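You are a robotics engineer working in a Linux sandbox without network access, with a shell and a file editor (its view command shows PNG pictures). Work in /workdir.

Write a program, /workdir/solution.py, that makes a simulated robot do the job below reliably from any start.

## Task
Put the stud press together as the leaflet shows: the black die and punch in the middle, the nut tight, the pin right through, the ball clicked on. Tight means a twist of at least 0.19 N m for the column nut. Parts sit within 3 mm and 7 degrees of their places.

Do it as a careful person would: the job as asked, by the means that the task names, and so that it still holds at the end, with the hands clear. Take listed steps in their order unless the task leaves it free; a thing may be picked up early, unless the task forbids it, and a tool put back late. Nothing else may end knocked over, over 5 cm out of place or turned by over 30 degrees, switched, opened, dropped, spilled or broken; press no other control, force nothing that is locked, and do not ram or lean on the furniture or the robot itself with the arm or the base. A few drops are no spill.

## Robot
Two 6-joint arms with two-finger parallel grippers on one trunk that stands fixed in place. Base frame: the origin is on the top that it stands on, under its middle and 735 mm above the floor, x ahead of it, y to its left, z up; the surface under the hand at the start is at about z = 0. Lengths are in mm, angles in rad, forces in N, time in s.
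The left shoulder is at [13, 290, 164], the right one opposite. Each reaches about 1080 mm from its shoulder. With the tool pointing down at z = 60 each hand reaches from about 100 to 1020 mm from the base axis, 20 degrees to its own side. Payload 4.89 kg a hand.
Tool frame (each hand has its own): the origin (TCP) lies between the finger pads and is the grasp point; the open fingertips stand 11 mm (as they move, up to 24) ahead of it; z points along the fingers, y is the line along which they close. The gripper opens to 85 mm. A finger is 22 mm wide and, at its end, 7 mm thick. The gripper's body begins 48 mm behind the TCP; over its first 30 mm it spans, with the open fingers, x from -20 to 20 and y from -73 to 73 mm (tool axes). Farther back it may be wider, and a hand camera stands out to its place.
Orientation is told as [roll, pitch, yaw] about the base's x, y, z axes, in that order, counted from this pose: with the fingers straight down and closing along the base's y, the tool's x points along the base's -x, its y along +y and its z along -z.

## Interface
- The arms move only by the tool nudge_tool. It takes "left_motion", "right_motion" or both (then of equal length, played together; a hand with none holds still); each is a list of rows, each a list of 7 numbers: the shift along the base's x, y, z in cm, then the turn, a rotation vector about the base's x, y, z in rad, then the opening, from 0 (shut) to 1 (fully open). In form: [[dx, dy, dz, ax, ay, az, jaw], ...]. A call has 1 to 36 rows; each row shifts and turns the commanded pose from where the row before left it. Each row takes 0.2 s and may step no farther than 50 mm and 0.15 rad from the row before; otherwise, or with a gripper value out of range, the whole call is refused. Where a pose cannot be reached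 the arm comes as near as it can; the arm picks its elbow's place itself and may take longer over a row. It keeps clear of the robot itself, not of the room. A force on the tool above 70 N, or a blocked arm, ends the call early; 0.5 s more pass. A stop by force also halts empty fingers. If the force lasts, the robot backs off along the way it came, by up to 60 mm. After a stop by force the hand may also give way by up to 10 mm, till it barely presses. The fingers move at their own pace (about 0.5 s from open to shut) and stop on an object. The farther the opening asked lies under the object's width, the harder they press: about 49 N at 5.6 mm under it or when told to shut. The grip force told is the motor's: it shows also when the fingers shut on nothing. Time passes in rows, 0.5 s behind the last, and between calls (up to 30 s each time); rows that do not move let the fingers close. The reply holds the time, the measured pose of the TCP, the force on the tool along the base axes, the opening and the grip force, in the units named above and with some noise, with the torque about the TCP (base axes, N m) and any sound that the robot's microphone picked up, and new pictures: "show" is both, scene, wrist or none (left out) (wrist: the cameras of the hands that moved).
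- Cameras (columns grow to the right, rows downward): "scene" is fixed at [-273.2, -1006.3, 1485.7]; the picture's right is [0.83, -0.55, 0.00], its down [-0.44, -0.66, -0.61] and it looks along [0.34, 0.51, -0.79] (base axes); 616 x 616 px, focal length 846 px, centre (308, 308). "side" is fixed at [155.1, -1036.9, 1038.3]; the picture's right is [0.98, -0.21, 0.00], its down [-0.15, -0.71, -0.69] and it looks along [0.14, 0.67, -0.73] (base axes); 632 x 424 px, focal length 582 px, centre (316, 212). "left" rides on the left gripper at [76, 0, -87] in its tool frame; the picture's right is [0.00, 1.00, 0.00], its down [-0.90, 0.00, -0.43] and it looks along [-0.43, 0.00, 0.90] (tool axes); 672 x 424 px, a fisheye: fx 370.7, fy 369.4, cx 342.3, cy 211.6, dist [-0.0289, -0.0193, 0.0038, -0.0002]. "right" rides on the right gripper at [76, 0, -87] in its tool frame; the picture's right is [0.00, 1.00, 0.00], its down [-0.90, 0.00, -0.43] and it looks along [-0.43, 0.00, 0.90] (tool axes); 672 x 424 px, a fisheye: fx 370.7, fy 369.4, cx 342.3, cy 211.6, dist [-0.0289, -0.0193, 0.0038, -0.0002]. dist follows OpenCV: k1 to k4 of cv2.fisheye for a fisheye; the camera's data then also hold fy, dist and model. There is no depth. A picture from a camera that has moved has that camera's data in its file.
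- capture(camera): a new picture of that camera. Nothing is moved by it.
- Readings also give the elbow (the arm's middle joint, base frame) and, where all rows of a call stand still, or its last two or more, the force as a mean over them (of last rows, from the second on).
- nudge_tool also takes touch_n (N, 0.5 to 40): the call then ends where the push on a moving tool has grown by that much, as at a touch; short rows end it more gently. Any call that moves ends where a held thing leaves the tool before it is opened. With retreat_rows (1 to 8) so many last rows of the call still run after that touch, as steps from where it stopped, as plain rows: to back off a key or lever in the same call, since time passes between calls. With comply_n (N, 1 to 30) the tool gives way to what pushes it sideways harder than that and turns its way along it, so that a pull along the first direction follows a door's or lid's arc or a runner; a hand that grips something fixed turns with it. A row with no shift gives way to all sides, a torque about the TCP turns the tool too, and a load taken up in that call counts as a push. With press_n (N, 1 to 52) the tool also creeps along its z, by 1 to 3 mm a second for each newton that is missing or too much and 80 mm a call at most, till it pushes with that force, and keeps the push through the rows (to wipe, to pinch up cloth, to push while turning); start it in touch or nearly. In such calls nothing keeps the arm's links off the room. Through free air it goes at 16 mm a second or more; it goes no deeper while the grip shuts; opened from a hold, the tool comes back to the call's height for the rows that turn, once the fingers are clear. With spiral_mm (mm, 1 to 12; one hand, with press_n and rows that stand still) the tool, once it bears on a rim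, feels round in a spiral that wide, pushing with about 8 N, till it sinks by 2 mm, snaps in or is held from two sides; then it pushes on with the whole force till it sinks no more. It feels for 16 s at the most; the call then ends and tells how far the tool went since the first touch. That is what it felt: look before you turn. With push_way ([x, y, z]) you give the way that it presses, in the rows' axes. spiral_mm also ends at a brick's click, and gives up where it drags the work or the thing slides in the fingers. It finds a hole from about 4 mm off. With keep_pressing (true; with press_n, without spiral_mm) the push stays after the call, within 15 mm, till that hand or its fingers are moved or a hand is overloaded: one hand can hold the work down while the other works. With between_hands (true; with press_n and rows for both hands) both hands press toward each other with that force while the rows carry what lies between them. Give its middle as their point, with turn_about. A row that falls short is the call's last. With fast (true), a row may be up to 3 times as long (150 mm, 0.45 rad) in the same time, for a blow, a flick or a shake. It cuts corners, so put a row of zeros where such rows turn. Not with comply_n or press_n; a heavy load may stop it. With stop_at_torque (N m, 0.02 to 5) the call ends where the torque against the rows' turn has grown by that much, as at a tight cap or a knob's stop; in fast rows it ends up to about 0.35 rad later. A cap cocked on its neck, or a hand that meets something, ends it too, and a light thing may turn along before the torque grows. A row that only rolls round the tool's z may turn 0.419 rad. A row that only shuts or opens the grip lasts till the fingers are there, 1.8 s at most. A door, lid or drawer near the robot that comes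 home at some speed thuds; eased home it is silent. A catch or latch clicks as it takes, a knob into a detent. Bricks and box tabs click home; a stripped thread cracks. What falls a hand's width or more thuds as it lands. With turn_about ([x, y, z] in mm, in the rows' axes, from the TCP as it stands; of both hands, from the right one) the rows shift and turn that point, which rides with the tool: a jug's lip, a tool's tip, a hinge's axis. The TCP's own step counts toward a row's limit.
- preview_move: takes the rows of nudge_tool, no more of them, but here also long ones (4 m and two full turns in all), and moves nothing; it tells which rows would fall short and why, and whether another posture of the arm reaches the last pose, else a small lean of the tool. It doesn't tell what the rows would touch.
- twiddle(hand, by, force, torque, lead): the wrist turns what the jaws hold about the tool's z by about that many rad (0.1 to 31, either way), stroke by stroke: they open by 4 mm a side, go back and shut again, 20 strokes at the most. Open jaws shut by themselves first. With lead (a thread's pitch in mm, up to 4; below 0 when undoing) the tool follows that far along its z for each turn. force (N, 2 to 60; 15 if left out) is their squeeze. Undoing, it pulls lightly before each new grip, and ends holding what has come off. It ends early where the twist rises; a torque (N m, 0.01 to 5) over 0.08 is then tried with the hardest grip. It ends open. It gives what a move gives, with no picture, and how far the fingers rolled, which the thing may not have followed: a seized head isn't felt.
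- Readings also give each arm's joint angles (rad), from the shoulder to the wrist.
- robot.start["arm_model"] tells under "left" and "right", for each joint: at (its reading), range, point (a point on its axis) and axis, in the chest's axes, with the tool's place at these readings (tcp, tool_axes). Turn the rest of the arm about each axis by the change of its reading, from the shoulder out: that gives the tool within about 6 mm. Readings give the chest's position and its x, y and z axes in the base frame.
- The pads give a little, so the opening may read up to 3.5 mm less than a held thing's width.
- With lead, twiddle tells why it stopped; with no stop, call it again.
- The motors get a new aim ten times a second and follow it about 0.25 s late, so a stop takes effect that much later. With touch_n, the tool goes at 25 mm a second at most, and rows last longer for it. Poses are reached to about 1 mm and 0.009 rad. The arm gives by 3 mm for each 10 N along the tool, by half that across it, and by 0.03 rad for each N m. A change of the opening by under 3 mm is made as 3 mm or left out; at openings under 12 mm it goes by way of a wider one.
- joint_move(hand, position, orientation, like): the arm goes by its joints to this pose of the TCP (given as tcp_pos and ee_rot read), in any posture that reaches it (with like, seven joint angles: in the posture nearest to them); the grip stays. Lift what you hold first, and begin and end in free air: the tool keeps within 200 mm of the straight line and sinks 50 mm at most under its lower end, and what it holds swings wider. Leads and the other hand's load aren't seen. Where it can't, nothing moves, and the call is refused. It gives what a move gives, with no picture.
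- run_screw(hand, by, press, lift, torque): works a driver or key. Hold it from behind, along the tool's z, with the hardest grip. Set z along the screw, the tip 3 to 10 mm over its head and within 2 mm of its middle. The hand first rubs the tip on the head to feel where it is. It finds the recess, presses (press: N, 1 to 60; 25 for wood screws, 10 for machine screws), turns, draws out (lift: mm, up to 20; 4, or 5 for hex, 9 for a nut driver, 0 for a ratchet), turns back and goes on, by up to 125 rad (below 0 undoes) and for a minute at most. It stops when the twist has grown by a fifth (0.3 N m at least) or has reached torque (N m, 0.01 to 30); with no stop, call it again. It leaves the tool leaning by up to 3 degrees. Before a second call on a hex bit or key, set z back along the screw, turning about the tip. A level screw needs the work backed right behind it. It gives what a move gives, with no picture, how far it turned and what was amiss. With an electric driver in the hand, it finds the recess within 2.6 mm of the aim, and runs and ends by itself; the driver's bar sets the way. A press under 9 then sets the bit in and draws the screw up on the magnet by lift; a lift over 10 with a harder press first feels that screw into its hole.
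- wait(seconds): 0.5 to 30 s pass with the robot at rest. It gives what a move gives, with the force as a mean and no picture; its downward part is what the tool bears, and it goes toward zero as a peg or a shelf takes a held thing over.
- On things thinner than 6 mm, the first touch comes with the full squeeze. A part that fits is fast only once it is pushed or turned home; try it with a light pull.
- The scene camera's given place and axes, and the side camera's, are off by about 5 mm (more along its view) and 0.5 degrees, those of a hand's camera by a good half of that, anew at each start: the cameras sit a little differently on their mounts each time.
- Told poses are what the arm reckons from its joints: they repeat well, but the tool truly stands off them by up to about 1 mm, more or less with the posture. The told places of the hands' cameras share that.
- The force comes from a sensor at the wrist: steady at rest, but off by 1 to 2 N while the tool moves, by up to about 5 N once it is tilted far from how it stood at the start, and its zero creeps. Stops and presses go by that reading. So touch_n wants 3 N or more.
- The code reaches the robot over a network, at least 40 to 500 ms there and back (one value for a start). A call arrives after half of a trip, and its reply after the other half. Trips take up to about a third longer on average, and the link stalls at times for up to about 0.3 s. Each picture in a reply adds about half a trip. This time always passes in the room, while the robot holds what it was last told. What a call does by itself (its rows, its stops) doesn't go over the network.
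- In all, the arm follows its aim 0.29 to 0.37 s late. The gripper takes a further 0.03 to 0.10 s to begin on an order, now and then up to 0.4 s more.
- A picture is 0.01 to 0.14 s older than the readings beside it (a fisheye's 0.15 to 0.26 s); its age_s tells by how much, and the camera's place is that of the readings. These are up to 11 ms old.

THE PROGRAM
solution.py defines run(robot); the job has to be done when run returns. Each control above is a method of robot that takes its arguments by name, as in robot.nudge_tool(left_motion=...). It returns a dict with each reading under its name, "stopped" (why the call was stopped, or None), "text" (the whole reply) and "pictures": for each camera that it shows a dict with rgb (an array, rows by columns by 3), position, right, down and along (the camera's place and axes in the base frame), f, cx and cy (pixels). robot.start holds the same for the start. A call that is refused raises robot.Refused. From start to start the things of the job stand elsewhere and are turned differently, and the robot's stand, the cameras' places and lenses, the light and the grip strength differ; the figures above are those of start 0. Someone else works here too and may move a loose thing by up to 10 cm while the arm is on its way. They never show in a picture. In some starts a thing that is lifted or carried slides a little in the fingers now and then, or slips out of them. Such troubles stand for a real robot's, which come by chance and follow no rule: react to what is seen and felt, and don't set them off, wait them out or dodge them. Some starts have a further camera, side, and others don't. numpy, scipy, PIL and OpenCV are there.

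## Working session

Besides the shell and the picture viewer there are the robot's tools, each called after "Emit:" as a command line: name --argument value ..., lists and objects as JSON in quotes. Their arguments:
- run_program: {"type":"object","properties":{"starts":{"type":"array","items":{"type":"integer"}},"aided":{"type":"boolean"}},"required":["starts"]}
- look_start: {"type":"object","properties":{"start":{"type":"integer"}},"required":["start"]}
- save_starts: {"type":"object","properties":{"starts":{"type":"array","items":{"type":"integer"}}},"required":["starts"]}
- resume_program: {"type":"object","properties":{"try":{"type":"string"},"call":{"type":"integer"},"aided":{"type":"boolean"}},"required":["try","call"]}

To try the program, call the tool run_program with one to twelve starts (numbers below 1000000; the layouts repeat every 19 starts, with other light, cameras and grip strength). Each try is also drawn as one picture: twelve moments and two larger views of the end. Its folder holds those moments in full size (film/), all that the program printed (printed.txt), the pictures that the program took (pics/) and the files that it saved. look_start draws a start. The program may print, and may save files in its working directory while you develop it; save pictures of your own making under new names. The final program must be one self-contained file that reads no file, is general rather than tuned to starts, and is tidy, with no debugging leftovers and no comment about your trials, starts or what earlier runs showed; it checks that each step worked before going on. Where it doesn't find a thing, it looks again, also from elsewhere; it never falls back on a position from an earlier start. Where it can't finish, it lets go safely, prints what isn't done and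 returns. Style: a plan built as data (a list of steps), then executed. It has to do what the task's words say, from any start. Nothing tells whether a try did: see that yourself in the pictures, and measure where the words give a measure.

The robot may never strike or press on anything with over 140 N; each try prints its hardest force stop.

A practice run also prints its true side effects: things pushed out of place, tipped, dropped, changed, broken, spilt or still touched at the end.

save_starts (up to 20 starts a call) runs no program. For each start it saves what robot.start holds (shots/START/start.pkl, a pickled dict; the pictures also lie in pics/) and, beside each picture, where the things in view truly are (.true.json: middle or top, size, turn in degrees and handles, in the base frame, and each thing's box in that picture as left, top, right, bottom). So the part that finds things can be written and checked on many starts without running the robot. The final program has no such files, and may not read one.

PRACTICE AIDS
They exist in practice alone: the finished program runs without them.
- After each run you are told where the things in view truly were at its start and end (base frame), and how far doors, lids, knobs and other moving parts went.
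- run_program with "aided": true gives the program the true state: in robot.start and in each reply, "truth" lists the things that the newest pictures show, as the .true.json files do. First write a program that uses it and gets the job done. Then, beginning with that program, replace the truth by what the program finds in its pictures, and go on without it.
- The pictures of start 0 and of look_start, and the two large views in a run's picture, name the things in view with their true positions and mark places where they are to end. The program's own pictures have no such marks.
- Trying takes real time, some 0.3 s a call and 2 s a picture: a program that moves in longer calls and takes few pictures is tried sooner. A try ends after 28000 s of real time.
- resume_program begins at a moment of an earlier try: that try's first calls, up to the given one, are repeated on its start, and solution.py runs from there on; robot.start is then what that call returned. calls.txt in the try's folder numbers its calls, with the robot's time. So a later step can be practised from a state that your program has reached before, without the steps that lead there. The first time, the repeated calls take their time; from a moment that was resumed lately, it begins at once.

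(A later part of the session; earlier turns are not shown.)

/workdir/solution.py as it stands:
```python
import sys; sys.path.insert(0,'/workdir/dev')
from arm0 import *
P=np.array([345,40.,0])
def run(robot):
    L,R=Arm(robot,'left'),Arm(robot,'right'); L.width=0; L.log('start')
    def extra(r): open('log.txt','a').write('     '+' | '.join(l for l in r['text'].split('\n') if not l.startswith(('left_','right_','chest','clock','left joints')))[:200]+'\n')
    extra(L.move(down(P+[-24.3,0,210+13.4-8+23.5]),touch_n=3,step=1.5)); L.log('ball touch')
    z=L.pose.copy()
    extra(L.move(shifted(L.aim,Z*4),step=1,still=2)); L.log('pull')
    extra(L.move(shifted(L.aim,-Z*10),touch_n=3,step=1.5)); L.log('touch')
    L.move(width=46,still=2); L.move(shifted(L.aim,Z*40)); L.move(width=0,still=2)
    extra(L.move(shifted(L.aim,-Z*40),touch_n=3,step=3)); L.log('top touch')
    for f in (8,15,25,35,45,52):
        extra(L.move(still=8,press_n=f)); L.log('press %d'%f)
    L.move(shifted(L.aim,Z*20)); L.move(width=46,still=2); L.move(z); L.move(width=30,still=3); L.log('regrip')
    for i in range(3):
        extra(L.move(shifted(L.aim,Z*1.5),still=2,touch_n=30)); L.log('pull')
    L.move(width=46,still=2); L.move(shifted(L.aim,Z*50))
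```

```bash
cd /workdir; ls; ls src dev runs; cat dev/build.py
```

```text
dev
pics
runs
shots
solution.py
src
start0
tmp
truth_all.txt
truth_list.py
dev:
S.py
__pycache__
_all.py
a_geometry_old.py
arm0.py
base.py
build.py
fit1.pkl
fit2.pkl
fit3.pkl
models0.py
mont.py
show.py
t1.py
t2.py
t3.py
t4.py
t5.py
t6.py
vlib.py

runs:
002_start1
003_start0
004_start1
005_start1
006_start1
007_start1
008_start1
009_start1
010_start1

src:
__pycache__
a_geometry.py
b_models.py
c_arm.py
import glob,sys
def source(upto='z'):
    return '\n\n'.join(open(f).read().strip('\n')+'\n' for f in sorted(glob.glob('/workdir/src/*.py')) if f.split('/')[-1][0]<=upto)
if __name__=='__main__':
    extra=''.join('\n\n'+open(f).read() for f in sys.argv[2:])
    open('/workdir/solution.py','w').write(source(sys.argv[1] if len(sys.argv)>1 else 'z')+extra)
```

```bash
cd /workdir; cat src/a_geometry.py
```

```text
"""Assembles the stud press.  Lengths are in mm, angles in rad, forces in N; poses are 4 x 4 matrices."""
import itertools
import math
from dataclasses import dataclass
from functools import cached_property, lru_cache

import cv2
import numpy as np
from scipy import ndimage
from scipy.optimize import least_squares
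from scipy.spatial.transform import Rotation

# ---------------------------------------------------------------- geometry

X, Y, Z = np.eye(3)
DOWN = np.diag([-1.0, 1.0, -1.0])
HANDS = ("left", "right")


def norm(v):
    v = np.asarray(v)
    return np.sqrt(np.einsum("...i,...i", v, v))


def unit(v):
    v = np.asarray(v, float)
    return v / np.maximum(norm(v), 1e-12)[..., None]


def cross(a, b):
    a, b = np.asarray(a), np.asarray(b)
    return a[..., [1, 2, 0]] * b[..., [2, 0, 1]] - a[..., [2, 0, 1]] * b[..., [1, 2, 0]]


def turn(rotvec):
    return cv2.Rodrigues(np.asarray(rotvec, float))[0]


def rotvec_of(rotation):
    return Rotation.from_matrix(rotation).as_rotvec()


def angle_between(a, b):
    return math.acos(float(np.clip(unit(a) @ unit(b), -1, 1)))


def turn_onto(a, b):
    """The shortest turn that takes direction a to direction b."""
    axis = cross(a, b)
    if norm(axis) < 1e-9:
        axis = cross(a, X if abs(unit(a)[0]) < 0.9 else Y)
    return turn(unit(axis) * angle_between(a, b))


def pose(position=(0, 0, 0), rotation=np.eye(3)):
    matrix = np.eye(4)
    matrix[:3, :3], matrix[:3, 3] = rotation, position
    return matrix


def inverse(matrix):
    return pose(-matrix[:3, :3].T @ matrix[:3, 3], matrix[:3, :3].T)


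def apply(matrix, points):
    return np.asarray(points, float) @ matrix[:3, :3].T + matrix[:3, 3]


def shifted(matrix, shift):
    return pose(matrix[:3, 3] + shift, matrix[:3, :3])


def turned(matrix, rotation, about):
    return pose(about + rotation @ (matrix[:3, 3] - about), rotation @ matrix[:3, :3])


def heading(direction):
    return math.atan2(direction[1], direction[0])


def circle(count):
    angles = (np.arange(count) + 0.5) * 2 * np.pi / count
    return np.stack([np.cos(angles), np.sin(angles), 0 * angles], axis=1)


def steps(half, spacing):
    """Evenly spread values between -half and half."""
    count = max(1, round(2 * half / spacing))
    return ((np.arange(count) + 0.5) * 2 / count - 1) * half


BOX, ROD, BALL = 0, 2, 3  # how many of a solid's axes are round


@dataclass
class Solid:
    """A box, a rod (along its own z) or a ball; `half` holds its half sizes."""
    form: int
    frame: np.ndarray
    half: np.ndarray
    paint: str

    def surface(self, spacing):
        """Points and outward normals all over the solid."""
        half, patches = self.half, []
        if self.form == BALL:
            count = round(4 * np.pi * half[0] ** 2 / spacing ** 2)
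            height, angle = steps(1, 2 / count), np.arange(count) * np.pi * (3 - math.sqrt(5))
            normals = np.stack([np.cos(angle), np.sin(angle), 0 * angle], 1) * np.sqrt(1 - height ** 2)[:, None]
            normals[:, 2] = height
            patches.append((normals * half[0], normals))
        if self.form == ROD:
            ring = circle(max(6, round(2 * np.pi * half[0] / spacing)))
            patches += [(ring * half[0] + Z * height, ring) for height in steps(half[2], spacing)]
        for k, sign in itertools.product(range(self.form, 3), (-1, 1)):
            lines = [[sign * half[k]] if j == k else steps(half[j], spacing) for j in range(3)]
            points = np.array(list(itertools.product(*lines)))
            points = points[norm(points[:, :self.form]) <= half[0]]
            patches.append((points, np.tile(sign * np.eye(3)[k], (len(points), 1))))
        points, normals = map(np.concatenate, zip(*patches))
        return apply(self.frame, points), normals @ self.frame[:3, :3].T

    def edges(self, spacing):
        """Points and tangents of the sharp edges, as a list of pairs."""
        rotation, half, edges = self.frame[:3, :3], self.half, []
        if self.form == ROD:
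            edges = [rim(apply(self.frame, Z * end), rotation[:, 2], half[0], spacing) for end in (-half[2], half[2])]
        if self.form == BOX:
            for k, u, v in itertools.product(range(3), (-1, 1), (-1, 1)):
                points = np.roll([0, u, v], k) * half + steps(half[k], spacing)[:, None] * np.eye(3)[k]
                edges.append((apply(self.frame, points), np.tile(rotation[:, k], (len(points), 1))))
        return edges

    def contours(self, eye, spacing):
        """Like the edges, for the lines along which a round solid turns away from the eye."""
        centre, axis, radius = self.frame[:3, 3], self.frame[:3, 2], self.half[0]
        sight = eye - centre - (axis * ((eye - centre) @ axis) if self.form == ROD else 0)
        if self.form == BOX or norm(sight) < 1.2 * radius:
            return []
        sine, sight = radius / norm(sight), unit(sight)
        centre, radius = centre + sight * radius * sine, radius * math.sqrt(1 - sine * sine)
        if self.form == BALL:
            return [rim(centre, sight, radius, spacing)]
        line, aside = centre + steps(self.half[2], spacing)[:, None] * axis, radius * cross(axis, sight)
        return [(line + sign * aside, np.tile(axis, (len(line), 1))) for sign in (-1, 1)]


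def rim(centre, normal, radius, spacing):
    ring, rotation = circle(max(12, round(2 * np.pi * radius / spacing))), turn_onto(Z, normal)
    return centre + radius * ring @ rotation.T, cross(Z, ring) @ rotation.T


def box(x, y, z, paint=""):
    low, high = np.sort(np.array([x, y, z], float)).T
    return Solid(BOX, pose((low + high) / 2), (high - low) / 2, paint)


def beam(start, end, half_x, half_y, paint="", form=BOX):
    start, end = np.array(start, float), np.array(end, float)
    frame = pose((start + end) / 2, turn_onto(Z, end - start))
    return Solid(form, frame, np.array([half_x, half_y, norm(end - start) / 2]), paint)


def rod(start, end, radius, paint=""):
    return beam(start, end, radius, radius, paint, ROD)


def post(z, radius, paint="", at=(0, 0)):
    return rod((*at, z[0]), (*at, z[1]), radius, paint)


def ball(centre, radius, paint=""):
    return Solid(BALL, pose(centre), np.full(3, float(radius)), paint)


@dataclass
class Bulk:
    """Many solids in arrays, for distances and rays."""
    centre: np.ndarray
    axes: np.ndarray
    half: np.ndarray
    flat: np.ndarray

    @staticmethod
    def of(solids):
        frames = np.array([solid.frame for solid in solids])
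        return Bulk(frames[:, None, :3, 3], frames[:, :3, :3], np.array([[solid.half] for solid in solids]),
                    np.array([[np.arange(3) >= solid.form] for solid in solids]))

    def __add__(self, other):
        return Bulk(*(np.concatenate(pair) for pair in zip(vars(self).values(), vars(other).values())))

    def __getitem__(self, which):
        return Bulk(*(values[which] for values in vars(self).values()))

    def at(self, placing):
        return Bulk(apply(placing, self.centre), placing[:3, :3] @ self.axes, self.half, self.flat)

    def near(self, point, reach):
        return self[self.distances(point[None])[:, 0] < reach]

    def distances(self, points):
        """Signed distances, a row for each solid."""
        local = np.abs((points - self.centre) @ self.axes)
        over = np.where(self.flat, local - self.half, -1e6)
        radial = norm(local * ~self.flat) - self.half[..., 0]
        over[..., 0] = np.where(self.flat[..., 0], over[..., 0], radial)
        deepest = np.maximum(np.maximum(over[..., 0], over[..., 1]), over[..., 2])
        return norm(np.maximum(over, 0)) + np.minimum(deepest, 0)

    def distance(self, points):
        return self.distances(points).min(0, initial=1e3)

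    def hit(self, origins, directions, shrink=0.0):
        """How far each ray runs until it is inside a solid; infinite where it meets none."""
        start, way, half = (origins - self.centre) @ self.axes, directions @ self.axes, self.half - shrink
        rate = 1 / np.where(np.abs(way) < 1e-9, 1e-9, way)
        middle, span = -start * rate, np.where(self.flat, half * np.abs(rate), np.inf)
        start, way = start * ~self.flat, way * ~self.flat
        a, b = norm(way) ** 2 + 1e-12, np.einsum("...i,...i", start, way)
        root = np.sqrt(np.maximum(b * b - a * (norm(start) ** 2 - half[..., 0] ** 2), 0))
        near, far = np.maximum((-b - root) / a, 0), (root - b) / a
        for k in range(3):
            near, far = np.maximum(near, middle[..., k] - span[..., k]), np.minimum(far, middle[..., k] + span[..., k])
        return np.where(near < far, near, np.inf).min(0, initial=np.inf)


class Shape:
    """A rigid body made of solids.  `holes` are (centre, normal, radius) of the holes in its faces."""

    def __init__(self, solids, holes=(), spacing=2.5):
        self.solids, self.holes, self.spacing = solids, holes, spacing
        self.bulk = Bulk.of(solids)

    @cached_property
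    def sharp(self):
        edges = [rim(np.array(centre, float), normal, radius, self.spacing) for centre, normal, radius in self.holes]
        edges += [edge for solid in self.solids for edge in solid.edges(self.spacing)]
        return tuple(map(np.concatenate, zip((np.zeros((0, 3)),) * 2, *edges)))

    @cached_property
    def faces(self):
        """Points, normals and paints of the outer surface."""
        patches = [solid.surface(self.spacing) for solid in self.solids]
        points, normals = map(np.concatenate, zip(*patches))
        paints = np.repeat([solid.paint for solid in self.solids], [len(patch[0]) for patch in patches])
        outer = self.bulk.distance(points + 0.2 * normals) > 0
        return points[outer], normals[outer], paints[outer]

    @cached_property
    def skin(self):
        return np.concatenate([self.faces[0], self.sharp[0]])

    @cached_property
    def centre(self):
        return (self.skin.min(0) + self.skin.max(0)) / 2

    @cached_property
    def radius(self):
        return norm(self.skin - self.centre).max()

    def outline(self, eye):
        """Points and tangents of the edges and contours that the shape does not hide from the eye."""
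        edges = [self.sharp] + [edge for solid in self.solids for edge in solid.contours(eye, self.spacing)]
        points, tangents = map(np.concatenate, zip(*edges))
        free = np.isinf(self.bulk.hit(points, unit(eye - points), 0.25))
        return points[free], tangents[free]
```

```bash
cd /workdir; cat src/b_models.py; cat src/c_arm.py
```

```text
# ---------------------------------------------------------------- the kit
# The bench frame stands on the table under the middle die seat: x towards the column, y to the left, z up.
# Each part's own frame is turned like the bench frame once the part is fitted.

BOARD_TOP = 11.0
STATIONS = (52.0, 0.0, -52.0)
COLUMN_X, PIVOT_X, HANDLE_X = 112.7, 56.0, -24.5
HOLDER_ROWS = (-170, -235, -300)
SIDES = (-1, 1)

BASE = Shape(
    [box((-29.5, 138.8), (-98.9, 98.9), (BOARD_TOP, 28), "green"),
     box((COLUMN_X - 17.3, COLUMN_X + 17.3), (-17.3, 17.3), (28, 87), "green"),
     box((COLUMN_X - 9.6, COLUMN_X + 9.6), (-9.6, 9.6), (87, 153.5)),
     post((153.5, 175), 3.9, at=(COLUMN_X, 0))]
    + [post((28, 44.5), 13.9, at=(0, y)) for y in STATIONS]
    + [post((28, 45), 2.6, at=(33, 72 * side)) for side in SIDES],
    [((0, y, 44.5), Z, 4.6) for y in STATIONS], spacing=4)
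BOARD = Shape([box((-140, 187), (-417, 418), (0, BOARD_TOP))], spacing=20)
HOLDERS = Bulk.of(
    [post((BOARD_TOP, top), radius, at=(x, y)) for y in HOLDER_ROWS
     for x, radius, top in ((-110, 11.8, 26), (-49.5, 4, 21), (10, 11.8, 41))]
    + [box((x - 2.7, x + 2.7), (-334, -304), (BOARD_TOP, 29)) for x in (97.4, 112.3)]
    + [box((-36, 4), (y - 2.8, y + 2.8), (BOARD_TOP, 19)) for y in (337, 352.5)]
    + [box((x - 3, x + 3), (228, 290), (BOARD_TOP, 19)) for x in (-110, -90)])
ROOM = Bulk.of([
    box((-420, 440), (-680, 630), (-50, 0)),  # table
    box((432, 900), (-1500, 1500), (-50, 1500)),  # wall ahead
    box((-1500, 900), (622, 1000), (-50, 1500)),  # wall to the left
    box((370, 440), (-1500, -520), (120, 260)),  # window sill
    box((-115, 230), (-820, -553), (0, 90)),  # bin
    beam((236, 40, -9), (393, 40, 262), 15, 218),  # leaflet
    box((290, 440), (-178, 258), (0, 110))])  # its prop
CAMERA_POLE = Bulk.of([post((0, 90), 52), box((-80, 85), (-35, 35), (75, 130)), rod((10, 0, 120), (-190, 0, 900), 30)])


def die_shape(paint):
    return Shape([post((0, 14), 4.0, paint), post((14, 25.6), 10.6, paint)], spacing=2)


def punch_shape(paint):
    return Shape([post((0, 52), 4.1, paint), post((52, 63.6), 9.5, paint)], spacing=2)


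FENCE = Shape([box((-7, 7), (-85.8, 85.8), (0, 33.5), "white")],
              [((0, 72 * side, z), Z, 3.1) for side in SIDES for z in (0, 33.5)], spacing=3)
HEAD = Shape(
    [box((-13.9, 13.9), (-69.8, 69.8), (0, 14.8), "steel"),
     box((13.9, COLUMN_X - 17.9), (-17.7, 17.7), (0, 14.8), "steel"),
     box((44.1, 71.6), (-10.3, 10.3), (14.8, 51.2), "steel")]
    + [post((14.8, 18), 11.4, "steel", at=(0, y)) for y in STATIONS]
    + [box((44.1, 71.6), (10.3 * side, 18.3 * side), (14.8, 72.6), "steel") for side in SIDES]
    + [box((COLUMN_X - 17.9, COLUMN_X + 17.9), (10.7 * side, 17.9 * side), (0, 69.3), "steel") for side in SIDES]
    + [box((COLUMN_X + 10.7 * side, COLUMN_X + 17.9 * side), (-10.7, 10.7), (0, 69.3), "steel") for side in SIDES],
    [((0, y, 18), Z, 9.2) for y in STATIONS] + [((PIVOT_X, 18.3 * side, 60.8), Y, 4.4) for side in SIDES], spacing=3)
WASHER = Shape([post((0, 6.4), 16.6, "black")], [((0, 0, z), Z, 4.2) for z in (0, 6.4)], spacing=2)
NUT = Shape([post((0, 14.7), 15.3, "grey")], [((0, 0, z), Z, 3.9) for z in (0, 14.7)], spacing=2)
SPRING = Shape([post((0, 23.4), 8.0, "blue")], spacing=2)
LEVER = Shape(
    [box((-7.2, 7.2), (-65.1, 65.1), (0, 12.3), "red"), box((7.2, 66.7), (-8.8, 8.8), (0, 17.7), "red"),
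     rod((10, 0, 16), (HANDLE_X, 0, 59.5), 5, "red"), post((59.5, 79), 5, "red", at=(HANDLE_X, 0)),
     post((79, 92.3), 4.1, at=(HANDLE_X, 0))],
    [((PIVOT_X, 8.8 * side, 9.2), Y, 4.0) for side in SIDES], spacing=3)
PIN = Shape([post((0, 42), 3.8), post((42, 59.5), 10.1, "yellow")], spacing=2)
KNOB = Shape([ball((0, 0, 13.3), 15.4, "black")], spacing=2)


def fingertip(width):
    """How far the fingertips stand ahead of the TCP at this opening."""
    return math.sqrt(57.15 ** 2 - (width / 2 - 4.9) ** 2) - 32.3


@lru_cache(maxsize=None)
def gripper(width):
    """The hand in its tool frame, opened to this width: (the fingers' ends, the rest)."""
    tip, inner, ends = fingertip(width), width / 2, []
    rest = [box((-16, 16), (-34, 34), (-100, -48)), post((-200, -94), 38), box((-56, -30), (-18, 18), (-119, -79)),
            beam((36, 0, -122), (70, 0, -104), 6, 12), beam((88, 0, -112), (76, 0, -88), 14, 22)]
    for side in SIDES:
        ends += [box((-11, 11), (side * inner, side * (inner + 7.3)), (tip - 37, tip)),
                 box((-11, 11), (side * (inner + 7.3), side * (inner + 12.5)), (tip - 37, tip - 7))]
        knuckle = np.array([0, side * (51 + 0.09 * width), -63 - 0.29 * width])
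        rest += [box((-14, 14), (side * (inner + 1), side * (inner + 15)), (tip - 46, tip - 31)),
                 box((-14.5, 14.5), (side * (inner + 7), side * (inner + 31)), (tip - 60, tip - 43)),
                 beam((0, side * (inner + 24), tip - 52), knuckle, 17, 9),
                 beam(knuckle, (0, side * 28, -85), 17, 10),
                 beam((0, side * (inner + 7), tip - 44), (0, side * 13, -75), 19.5, 6)]
    return Shape(ends, spacing=4), Shape(rest, spacing=9)
# ---------------------------------------------------------------- the arms

OPEN = 85.0
CAMERA_MOUNT = pose((76, 0, -87), turn(Y * -0.4435) @ turn(Z * np.pi / 2))


class Setback(Exception):
    """A move or a check did not go as planned; the step may be tried again."""


class Dropped(Setback):
    """The part has left the fingers."""


def tool_rotation(direction, yaw):
    """Fingers along `direction`, swung there from straight down after a turn by `yaw`."""
    return turn_onto(-Z, direction) @ turn(Z * yaw) @ DOWN


def sphere_chain(*links):
    """Rows of (x, y, z, radius) along links given as (start, end, radius, count)."""
    return np.concatenate([np.column_stack([start + np.arange(count)[:, None] / (count - 1) * (end - start),
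                                            np.full(count, radius)]) for start, end, radius, count in links])


def sphere_gap(some, others):
    return (norm(some[:, None, :3] - others[:, :3]) - some[:, None, 3] - others[:, 3]).min()


HAND_SPHERES = np.array([[0, 0, 0, 26], [0, 35, -35, 30], [0, -35, -35, 30], [0, 40, -72, 28], [0, -40, -72, 28],
                         [0, 0, -105, 44], [0, 0, -150, 42], [82, 0, -100, 25], [-40, 0, -100, 24]], float)


@dataclass
class Posture:
    """Where an arm's links are, as spheres, and how its wrist is rolled."""
    turret: float
    roll: float
    trunk: np.ndarray
    forearm: np.ndarray
    wrist: np.ndarray
    hand: np.ndarray

    @cached_property
    def spheres(self):
        return np.concatenate([self.trunk, self.forearm, self.wrist, self.hand])


class Arm:
    def __init__(self, robot, name):
        self.robot, self.name, self.reply = robot, name, robot.start
        self.side = 1 if name == "left" else -1
        model = robot.start["arm_model"][name]
        point, across = np.array(model["point"]), np.array(model["axis"][1])
        self.ranges = np.array(model["range"])[[0, 1, 3, 4, 5, 6]]
        self.root = point[0] + robot.start["chest position"]
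        self.offset = (point[5] - point[0]) @ across
        self.upper, self.fore = (norm(cross(point[j] - point[i], across)) for i, j in ((1, 3), (3, 4)))
        self.reach = (np.array(model["tcp"]) - point[5]) @ np.array(model["tool_axes"][2])
        self.crank = (point[6] - point[5]) @ np.array(model["axis"][5]) * self.side
        self.aim, self.opening = self.tool, min(OPEN, self.width)
        self.mount = np.eye(4)  # where the camera truly sits, from its told place
        self.tint = None  # the colour of the board in this camera
        self.load = None  # the part in the fingers

    @property
    def tool(self):
        rotation = Rotation.from_euler("xyz", self.reply[self.name + "_ee_rot"]).as_matrix() @ DOWN
        return pose(self.reply[self.name + "_tcp_pos"], rotation)

    @property
    def width(self):
        return self.reply[self.name + "_width"]

    @property
    def force(self):
        return np.array(self.reply[self.name + "_wrist_force"])

    def posture(self, tool, spare=0.08):
        """The elbow-up posture that reaches this pose with `spare` left in each joint, or None."""
        along = tool[:3, 2]
        wrist = tool[:3, 3] - self.reach * along
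        radius = norm((wrist - self.root)[:2])
        if radius < abs(self.offset) + 25:
            return None
        turret = heading(wrist - self.root) - math.asin(self.offset / radius)
        ahead = np.array([math.cos(turret), math.sin(turret), 0])
        across = cross(Z, ahead)
        crank = unit(cross(along, across))
        knee = wrist - self.crank * crank - self.root
        out, up = knee @ ahead, knee[2]
        cosine = (out ** 2 + up ** 2 - self.upper ** 2 - self.fore ** 2) / (2 * self.upper * self.fore)
        if abs(cosine) > 0.95 + 0.04 * (cosine < 0) or abs(along @ across) > 0.92:
            return None
        bend = math.acos(cosine)
        lift = math.atan2(out, up) - math.atan2(self.fore * math.sin(bend), self.upper + self.fore * cosine)
        roll = math.atan2(-tool[:3, 1] @ crank, -tool[:3, 0] @ crank)
        joints = np.array([turret, lift, bend, lift + bend + math.atan2(crank[2], crank @ ahead), np.pi / 2, roll])
        if (joints < self.ranges[:, 0] + spare).any() or (joints > self.ranges[:, 1] - spare).any():
            return None
        aside = across * np.sign(self.offset)
        elbow = self.root + self.upper * (ahead * math.sin(lift) + Z * math.cos(lift))
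        knee = self.root + ahead * out + Z * up
        return Posture(
            turret, roll,
            sphere_chain((self.root - Z * 140, self.root, 68, 4), (self.root, self.root + aside * 145, 62, 4),
                         (self.root + aside * 138, elbow + aside * 138, 56, 9)),
            sphere_chain((elbow + aside * 140, elbow, 60, 3), (elbow, knee + aside * 7, 44, 9)),
            sphere_chain((knee, knee + aside * 134, 44, 4), (wrist - crank * 110, wrist, 44, 3),
                         (wrist - along * 15, wrist + along * 50, 44, 3)),
            np.column_stack([apply(tool, HAND_SPHERES[:, :3]), HAND_SPHERES[:, 3]]))

    def yaw_of(self, tool):
        """The tool's yaw, counted so that the wrist does not wind past its stop."""
        yaw = heading(-(turn_onto(tool[:3, 2], -Z) @ tool[:3, 0]))
        posture = self.posture(tool, -0.1)
        wound = posture.turret + posture.roll if posture else 0.0
        return yaw + 2 * np.pi * round((wound - yaw) / (2 * np.pi))

    def leg(self, start, goal, step):
        """Poses along the straight way from start to goal, a row apart."""
        shift, swing = goal[:3, 3] - start[:3, 3], angle_between(start[:3, 2], goal[:3, 2])
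        first, last = self.yaw_of(start), self.yaw_of(goal)
        count = max(1, math.ceil(max(norm(shift) / step, math.hypot(1.2 * swing, last - first) / 0.135)))
        return [pose(start[:3, 3] + share * shift,
                     tool_rotation(unit(start[:3, 2] + share * (goal[:3, 2] - start[:3, 2])), first + share * (last - first)))
                for share in np.arange(1, count + 1) / count]

    def rows(self, poses):
        rows, last = [], self.aim
        for goal in poses:
            shift, twist = (goal[:3, 3] - last[:3, 3]) / 10, rotvec_of(goal[:3, :3] @ last[:3, :3].T)
            count = max(1, math.ceil(norm(twist) / 0.148))
            rows += [[*map(float, shift / count), *map(float, twist / count), float(self.opening / OPEN)]] * count
            last = goal
        return rows

    def can_follow(self, goals):
        """The robot's own word on whether it reaches all poses on the way through these goals."""
        poses = [p for start, goal in zip([self.aim] + goals, goals) for p in self.leg(start, goal, 45)]
        keep = sorted(set(np.linspace(0, len(poses) - 1, 34).round().astype(int)))
        rows, last = [], self.aim
        for goal in (poses[k] for k in keep):
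            rows.append([*map(float, (goal[:3, 3] - last[:3, 3]) / 10),
                         *map(float, rotvec_of(goal[:3, :3] @ last[:3, :3].T)), float(self.opening / OPEN)])
            last = goal
        try:
            return "fall short" not in self.robot.preview_move(**{self.name + "_motion": rows})["text"]
        except self.robot.Refused:
            return False

    def move(self, *goals, opening=None, step=45, rest=0, show=False, **options):
        """Go through the goals in straight legs, then stand for `rest` rows.  Returns why it stopped, if it did."""
        self.opening = self.opening if opening is None else float(np.clip(opening, 0, OPEN))
        poses = []
        for start, goal in zip((self.aim,) + goals, goals):
            if not np.allclose(start, goal, atol=1e-4):
                poses += poses[-1:] + self.leg(start, goal, step)
        goal = poses[-1] if poses else self.aim
        rows = self.rows(poses + [goal] * max(rest, 3 * show, not poses))
        for first in range(0, len(rows), 36):
            shown = {"show": "wrist"} if show and first + 36 >= len(rows) else {}
            self.reply = self.robot.nudge_tool(**{self.name + "_motion": rows[first:first + 36]}, **shown, **options)
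            if self.reply["stopped"] or "out of reach" in self.reply["text"]:
                break
        stopped, miss = self.reply["stopped"], self.tool[:3, 3] - goal[:3, 3]
        astray = norm(miss) > 6 or angle_between(self.tool[:3, 0], goal[:3, 0]) > 0.08
        self.aim = self.tool if stopped or astray or "press_n" in options else shifted(goal, 0.4 * miss)
        if self.load and self.width < self.load.grip.width - 6:
            raise Dropped(f"the {self.load.name} has left the fingers")
        if not options and (stopped or astray):
            raise Setback(f"the {self.name} arm did not get where it was sent ({stopped or 'out of reach'})")
        return stopped

    def trim(self, goal, within=0.35):
        """Bring the TCP as close to the goal as the joints allow."""
        for _ in range(3):
            self.move(goal, step=10, rest=1)
            if norm(cross(self.tool[:3, 3] - goal[:3, 3], goal[:3, 2])) < within:
                break

    def picture(self):
        """A picture from the hand at rest: the one that came with the last move, or a new one."""
        picture = self.reply["pictures"].get(self.name)
        if picture is None or self.reply is self.robot.start:
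            picture = self.robot.capture(camera=self.name)["pictures"][self.name]
        return picture
```

```bash
cd /workdir; cat dev/vlib.py; cat dev/arm0.py; cat dev/S.py dev/show.py dev/mont.py; cat dev/t6.py
```

```text
import sys,pickle

from a_geometry_old import *
from scipy.optimize import least_squares
class V:
    def __init__(s,pic,hand=None):
        s.rgb=pic['rgb']; s.hand=hand
        Rm=np.array([pic['right'],pic['down'],pic['along']]).T
        u,_,vt=np.linalg.svd(Rm); s.told=pose(pic['position'],u@vt)
        s.f=np.array([pic['f'],pic['fy']]); s.c=np.array([pic['cx'],pic['cy']]); s.k=np.array(pic['dist'])
        s.T=s.told.copy()
        im=np.log(s.rgb.astype(np.float32)+25); im=cv2.GaussianBlur(im,(0,0),0.7)
        gx=cv2.Scharr(im,cv2.CV_32F,1,0)/32; gy=cv2.Scharr(im,cv2.CV_32F,0,1)/32
        s.J=np.dstack([(gx*gx).sum(2),(gx*gy).sum(2),(gy*gy).sum(2)])
    def project(s,P,T=None,fs=1.):
        T=s.T if T is None else T
        q=(P-T[:3,3])@T[:3,:3]; r=np.maximum(norm(q[...,:2]),1e-9); th=np.arctan2(r,q[...,2]); t2=th*th
        d=th*(1+t2*(s.k[0]+t2*(s.k[1]+t2*(s.k[2]+t2*s.k[3]))))
        return q[...,:2]*(d/r)[...,None]*s.f*fs+s.c
    def ray(s,uv):
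        m=(np.array(uv,float)-s.c)/s.f; d=np.maximum(norm(m),1e-9); th=d.copy()
        for _ in range(8):
            t2=th*th; th=d/(1+t2*(s.k[0]+t2*(s.k[1]+t2*(s.k[2]+t2*s.k[3]))))
        q=np.concatenate([m/d[...,None]*np.sin(th)[...,None],np.cos(th)[...,None]],-1)
        return q@s.T[:3,:3].T
    def peaks(s,uv,n,reach):
        t=np.arange(-reach-0.5,reach+0.51,0.25)
        m=(uv[:,None]+t[None,:,None]*n[:,None]).astype(np.float32)
        J=cv2.remap(s.J,m[...,0],m[...,1],cv2.INTER_CUBIC)
        nx,ny=n[:,:1],n[:,1:]
        g=np.sqrt(np.maximum((J[...,0]-J[...,2])*(nx*nx-ny*ny)+4*J[...,1]*nx*ny,0))
        g=ndimage.gaussian_filter1d(g,1.5,axis=1,mode='nearest')
        pk=(g[:,1:-1]>=g[:,:-2])&(g[:,1:-1]>g[:,2:])
        sc=pk*np.sqrt(g[:,1:-1])*np.exp(-0.5*(t[1:-1]/(0.6*reach))**2)
        i=sc.argmax(1)+1; a=np.arange(len(uv))
        l,c,r=g[a,i-1],g[a,i],g[a,i+1]
        off=t[i]+0.25*np.clip(0.5*(l-r)/np.minimum(l-2*c+r,-1e-9),-.5,.5)
        return off,np.where(sc.max(1)>0,c,0)
def load(d,name):
    p=pickle.load(open(f'{d}/{name}.pkl','rb')); r=p['reply']
    h=p.get('hand') or ('right' if name[:3] in ('Rov','lev','pin','pun','die') else 'left')
    v=V(p['pic'],h); v.name=name; v.reply=r; return v
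def tri(obs):
    A=np.zeros((3,3)); b=np.zeros(3)
    for v,uv in obs:
        d=v.ray(uv); M=np.eye(3)-np.outer(d,d); A+=M; b+=M@v.T[:3,3]
    return np.linalg.solve(A,b)
def onz(v,uv,z):
    d=v.ray(uv); return v.T[:3,3]+d*(z-v.T[2,3])/d[2]
def visible(shape,T,v,others=()):
    eye=apply(inverse(T),v.T[:3,3]); P,t=shape.outline(eye)
    ok=~np.isfinite(shape.entries(P,unit(eye-P),0.25).min(0))
    W=apply(T,P)
    for sh,To in others:
        Pi=apply(inverse(To),W); e=apply(inverse(To),v.T[:3,3])
        ok&=~np.isfinite(sh.entries(Pi,unit(e-Pi),0.25).min(0))
    uv=v.project(W); ok&=(uv[:,0]>4)&(uv[:,0]<667)&(uv[:,1]>4)&(uv[:,1]<419)
    ok&=~((uv[:,1]>255)&(np.abs(np.abs(uv[:,0]-345)-200)<95))
    d=v.project(apply(T,P+0.1*t))-uv; ok&=norm(d)>0.03
    d=unit(d)
    return ok,uv,np.stack([-d[:,1],d[:,0]],1),eye
def overlay(v,items,size=420,margin=14,centre=None):
    pts=[]
    for sh,T in items:
        ok,uv,n,_=visible(sh,T,v,[i for i in items if i[0] is not sh]); pts.append(uv[ok])
    uv=np.concatenate(pts)
    if not len(uv): return np.zeros((size,size,3),np.uint8)
    c=(uv.min(0)+uv.max(0))/2; half=(uv.max(0)-uv.min(0)).max()/2+margin; sc=size/2/half
    M=np.array([[-sc,0,size/2+sc*c[0]],[0,-sc,size/2+sc*c[1]]])
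    im=(255*(v.rgb[...,::-1]/255.)**0.7).astype(np.uint8)
    im=cv2.warpAffine(im,M,(size,size),flags=cv2.INTER_CUBIC)
    for p in uv@M[:,:2].T+M[:,2]: cv2.circle(im,(int(p[0]*16),int(p[1]*16)),14,(255,0,255),-1,cv2.LINE_AA,4)
    cv2.putText(im,getattr(v,'name',''),(3,12),0,0.45,(0,255,255),1)
    return im
def sheet(ims,cols,out):
    h=max(i.shape[0] for i in ims); w=max(i.shape[1] for i in ims)
    M=np.zeros(((len(ims)+cols-1)//cols*h,cols*w,3),np.uint8)
    for k,i in enumerate(ims): M[k//cols*h:k//cols*h+i.shape[0],k%cols*w:k%cols*w+i.shape[1]]=i
    cv2.imwrite(out,M)
import sys,pickle

from a_geometry_old import *
CAM=pose([76,0,-87],np.array([[0,1,0],[-0.9033,0,-0.4291],[-0.4291,0,0.9033]]).T)
class Arm:
    def __init__(s,robot,name):
        s.robot=robot; s.name=name; s.reply=robot.start; s.aim=s.pose; s.width=85 if s.read('width')>83 else s.read('width')
    def read(s,k): return s.reply[s.name+'_'+k]
    @property
    def pose(s): return pose(s.read('tcp_pos'),Rotation.from_euler('xyz',s.read('ee_rot')).as_matrix()@DOWN)
    @property
    def force(s): return np.array(s.read('wrist_force'))
    def rows(s,goals,step=40,astep=0.14):
        rows=[]; a=s.aim
        for g in goals:
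            d=g[:3,3]-a[:3,3]; w=rotvec_of(g[:3,:3]@a[:3,:3].T)
            n=max(1,math.ceil(max(norm(d)/step,norm(w)/astep)))
            rows+=[[*(d/n/10),*(w/n),min(1,s.width/85)]]*n; a=g
        return rows
    def move(s,*goals,width=None,step=40,still=0,show=None,**k):
        if width is not None: s.width=width
        goals=goals or [s.aim]
        rows=s.rows(goals,step)+[[0]*6+[min(1,s.width/85)]]*still
        rows=[[float(x) for x in r] for r in rows]
        for i in range(0,len(rows),36):
            o=dict(k)
            if show and i+36>=len(rows): o['show']=show
            s.reply=s.robot.nudge_tool(**{s.name+'_motion':rows[i:i+36]},**o)
            if s.reply['stopped']: break
        s.aim=goals[-1]
        if s.reply['stopped'] or 'press_n' in k or norm(s.pose[:3,3]-s.aim[:3,3])>5:
            if not k: print('!! short',s.reply['stopped'],(s.pose[:3,3]-s.aim[:3,3]).round(1))
            s.aim=s.pose
        elif not k and norm(s.force)<6: s.aim=shifted(s.aim,0.4*(s.pose[:3,3]-s.aim[:3,3]))
        return s.reply
    def over(s,goal,z=260,**k):
        a=s.aim
        return s.move(shifted(a,Z*max(0,z-a[2,3])),shifted(goal,Z*max(0,z-goal[2,3])),goal,**k)
    def snap(s,name,goal=None,z=260):
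        r=s.move(still=2,show='wrist') if goal is None else s.over(goal,z,still=3,show='wrist')
        pic=r['pictures'].get(s.name) or s.robot.capture(camera=s.name)['pictures'][s.name]
        pickle.dump({'pic':pic,'hand':s.name,'reply':{k:v for k,v in r.items() if k!='pictures'}},open(name+'.pkl','wb'))
        return pic
    def log(s,tag):
        r=s.reply; extra=[f'{k[:30]}={str(v)[:70]}' for k,v in r.items() if not k.startswith(('left_','right_','chest','left joints','right joints','stopped in')) and k not in('text','pictures','clock','truth','arm_model') and v]
        t=' '.join(map(str,[tag,s.read('tcp_pos'),s.read('ee_rot'),'F',s.read('wrist_force'),'w',s.read('width'),s.read('finger_force'),*extra])).replace(', ',',').replace('the force on the tool changed by as much','TOUCH').replace('stopped=stopped in ','')
        open('log.txt','a').write(t+'\n')
def look(target,dist,yaw=0.,pitch=0.,off=0.12):
    R=turn(Z*yaw)@turn(Y*(0.4435-pitch-off))@DOWN
    d=turn(Z*yaw)@np.array([np.sin(pitch),0,-np.cos(pitch)])
    return pose(np.array(target)-dist*d-R@CAM[:3,3],R)
def down(p,yaw=0.): return pose(p,turn(Z*yaw)@DOWN)
import build,sys,pickle,glob,os,json,time
open('/workdir/dev/_all.py','w').write(build.source())
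from _all import *
np.set_printoptions(precision=2,suppress=True,linewidth=170)
import sys,cv2,numpy as np,pickle
# show.py out scale cols dir name[:x0,y0,x1,y1]...  (rotated by 180, crop in rotated coords)
out,sc,cols,d=sys.argv[1],float(sys.argv[2]),int(sys.argv[3]),sys.argv[4]
ims=[]
for f in sys.argv[5:]:
    crop=None
    if ':' in f: f,c=f.split(':'); crop=list(map(int,c.split(',')))
    im=pickle.load(open(f'{d}/{f}.pkl','rb'))['pic']['rgb'][::-1,::-1,::-1]
    im=(255*(im/255.)**0.75).astype(np.uint8)
    if crop: im=im[crop[1]:crop[3],crop[0]:crop[2]]
    im=cv2.resize(im,None,fx=sc,fy=sc,interpolation=cv2.INTER_CUBIC if sc>=1 else cv2.INTER_AREA)
    cv2.putText(im,f,(4,14),0,0.5,(0,255,255),1)
    ims.append(im)
h=max(i.shape[0] for i in ims); w=max(i.shape[1] for i in ims)
rows=(len(ims)+cols-1)//cols
M=np.zeros((rows*h,cols*w,3),np.uint8)
for k,i in enumerate(ims): M[k//cols*h:k//cols*h+i.shape[0],k%cols*w:k%cols*w+i.shape[1]]=i
cv2.imwrite(out,M)
import sys,cv2,numpy as np
# mont.py out scale cols rot files...
out,sc,cols,rot=sys.argv[1],float(sys.argv[2]),int(sys.argv[3]),int(sys.argv[4])
ims=[]
for f in sys.argv[5:]:
    crop=None
    if ':' in f: f,c=f.split(':'); crop=list(map(int,c.split(',')))
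    im=cv2.imread(f)
    if crop: im=im[crop[1]:crop[3],crop[0]:crop[2]]
    if rot: im=im[::-1,::-1]
    im=cv2.resize(im,None,fx=sc,fy=sc,interpolation=cv2.INTER_CUBIC if sc>=1 else cv2.INTER_AREA)
    ims.append(im)
h=max(i.shape[0] for i in ims); w=max(i.shape[1] for i in ims)
rows=(len(ims)+cols-1)//cols
M=np.zeros((rows*h,cols*w,3),np.uint8)
for k,i in enumerate(ims): M[k//cols*h:k//cols*h+i.shape[0],k%cols*w:k%cols*w+i.shape[1]]=i
cv2.imwrite(out,M)
from S import *
class Rb: start=pickle.load(open('/workdir/shots/1/start.pkl','rb'))
arms={h:Arm(Rb,h) for h in HANDS}
a=arms['left']; print(a.upper,a.fore,a.crank,a.reach,a.offset,a.root,arms['right'].crank,arms['right'].offset); print(CAMERA_MOUNT)
for f in sorted(glob.glob('/workdir/runs/007_start1/*.pkl'))[::7]:
    p=pickle.load(open(f,'rb')); a=arms[p['hand']]; a.reply=p['reply']; t=time.time(); P=a.posture(a.tool,0); t=time.time()-t
    q=a.reply[a.name+'_joint angles']; print(a.name,q[0],q[6],P and (round(P.turret,3),round(P.roll,3)),round(a.yaw_of(a.tool),2),a.reply[a.name+'_elbow'],P and P.forearm[2,:3],round(t*1e3,2))
for w in (22,85): print([len(s.skin) for s in gripper(w)],fingertip(w))
```

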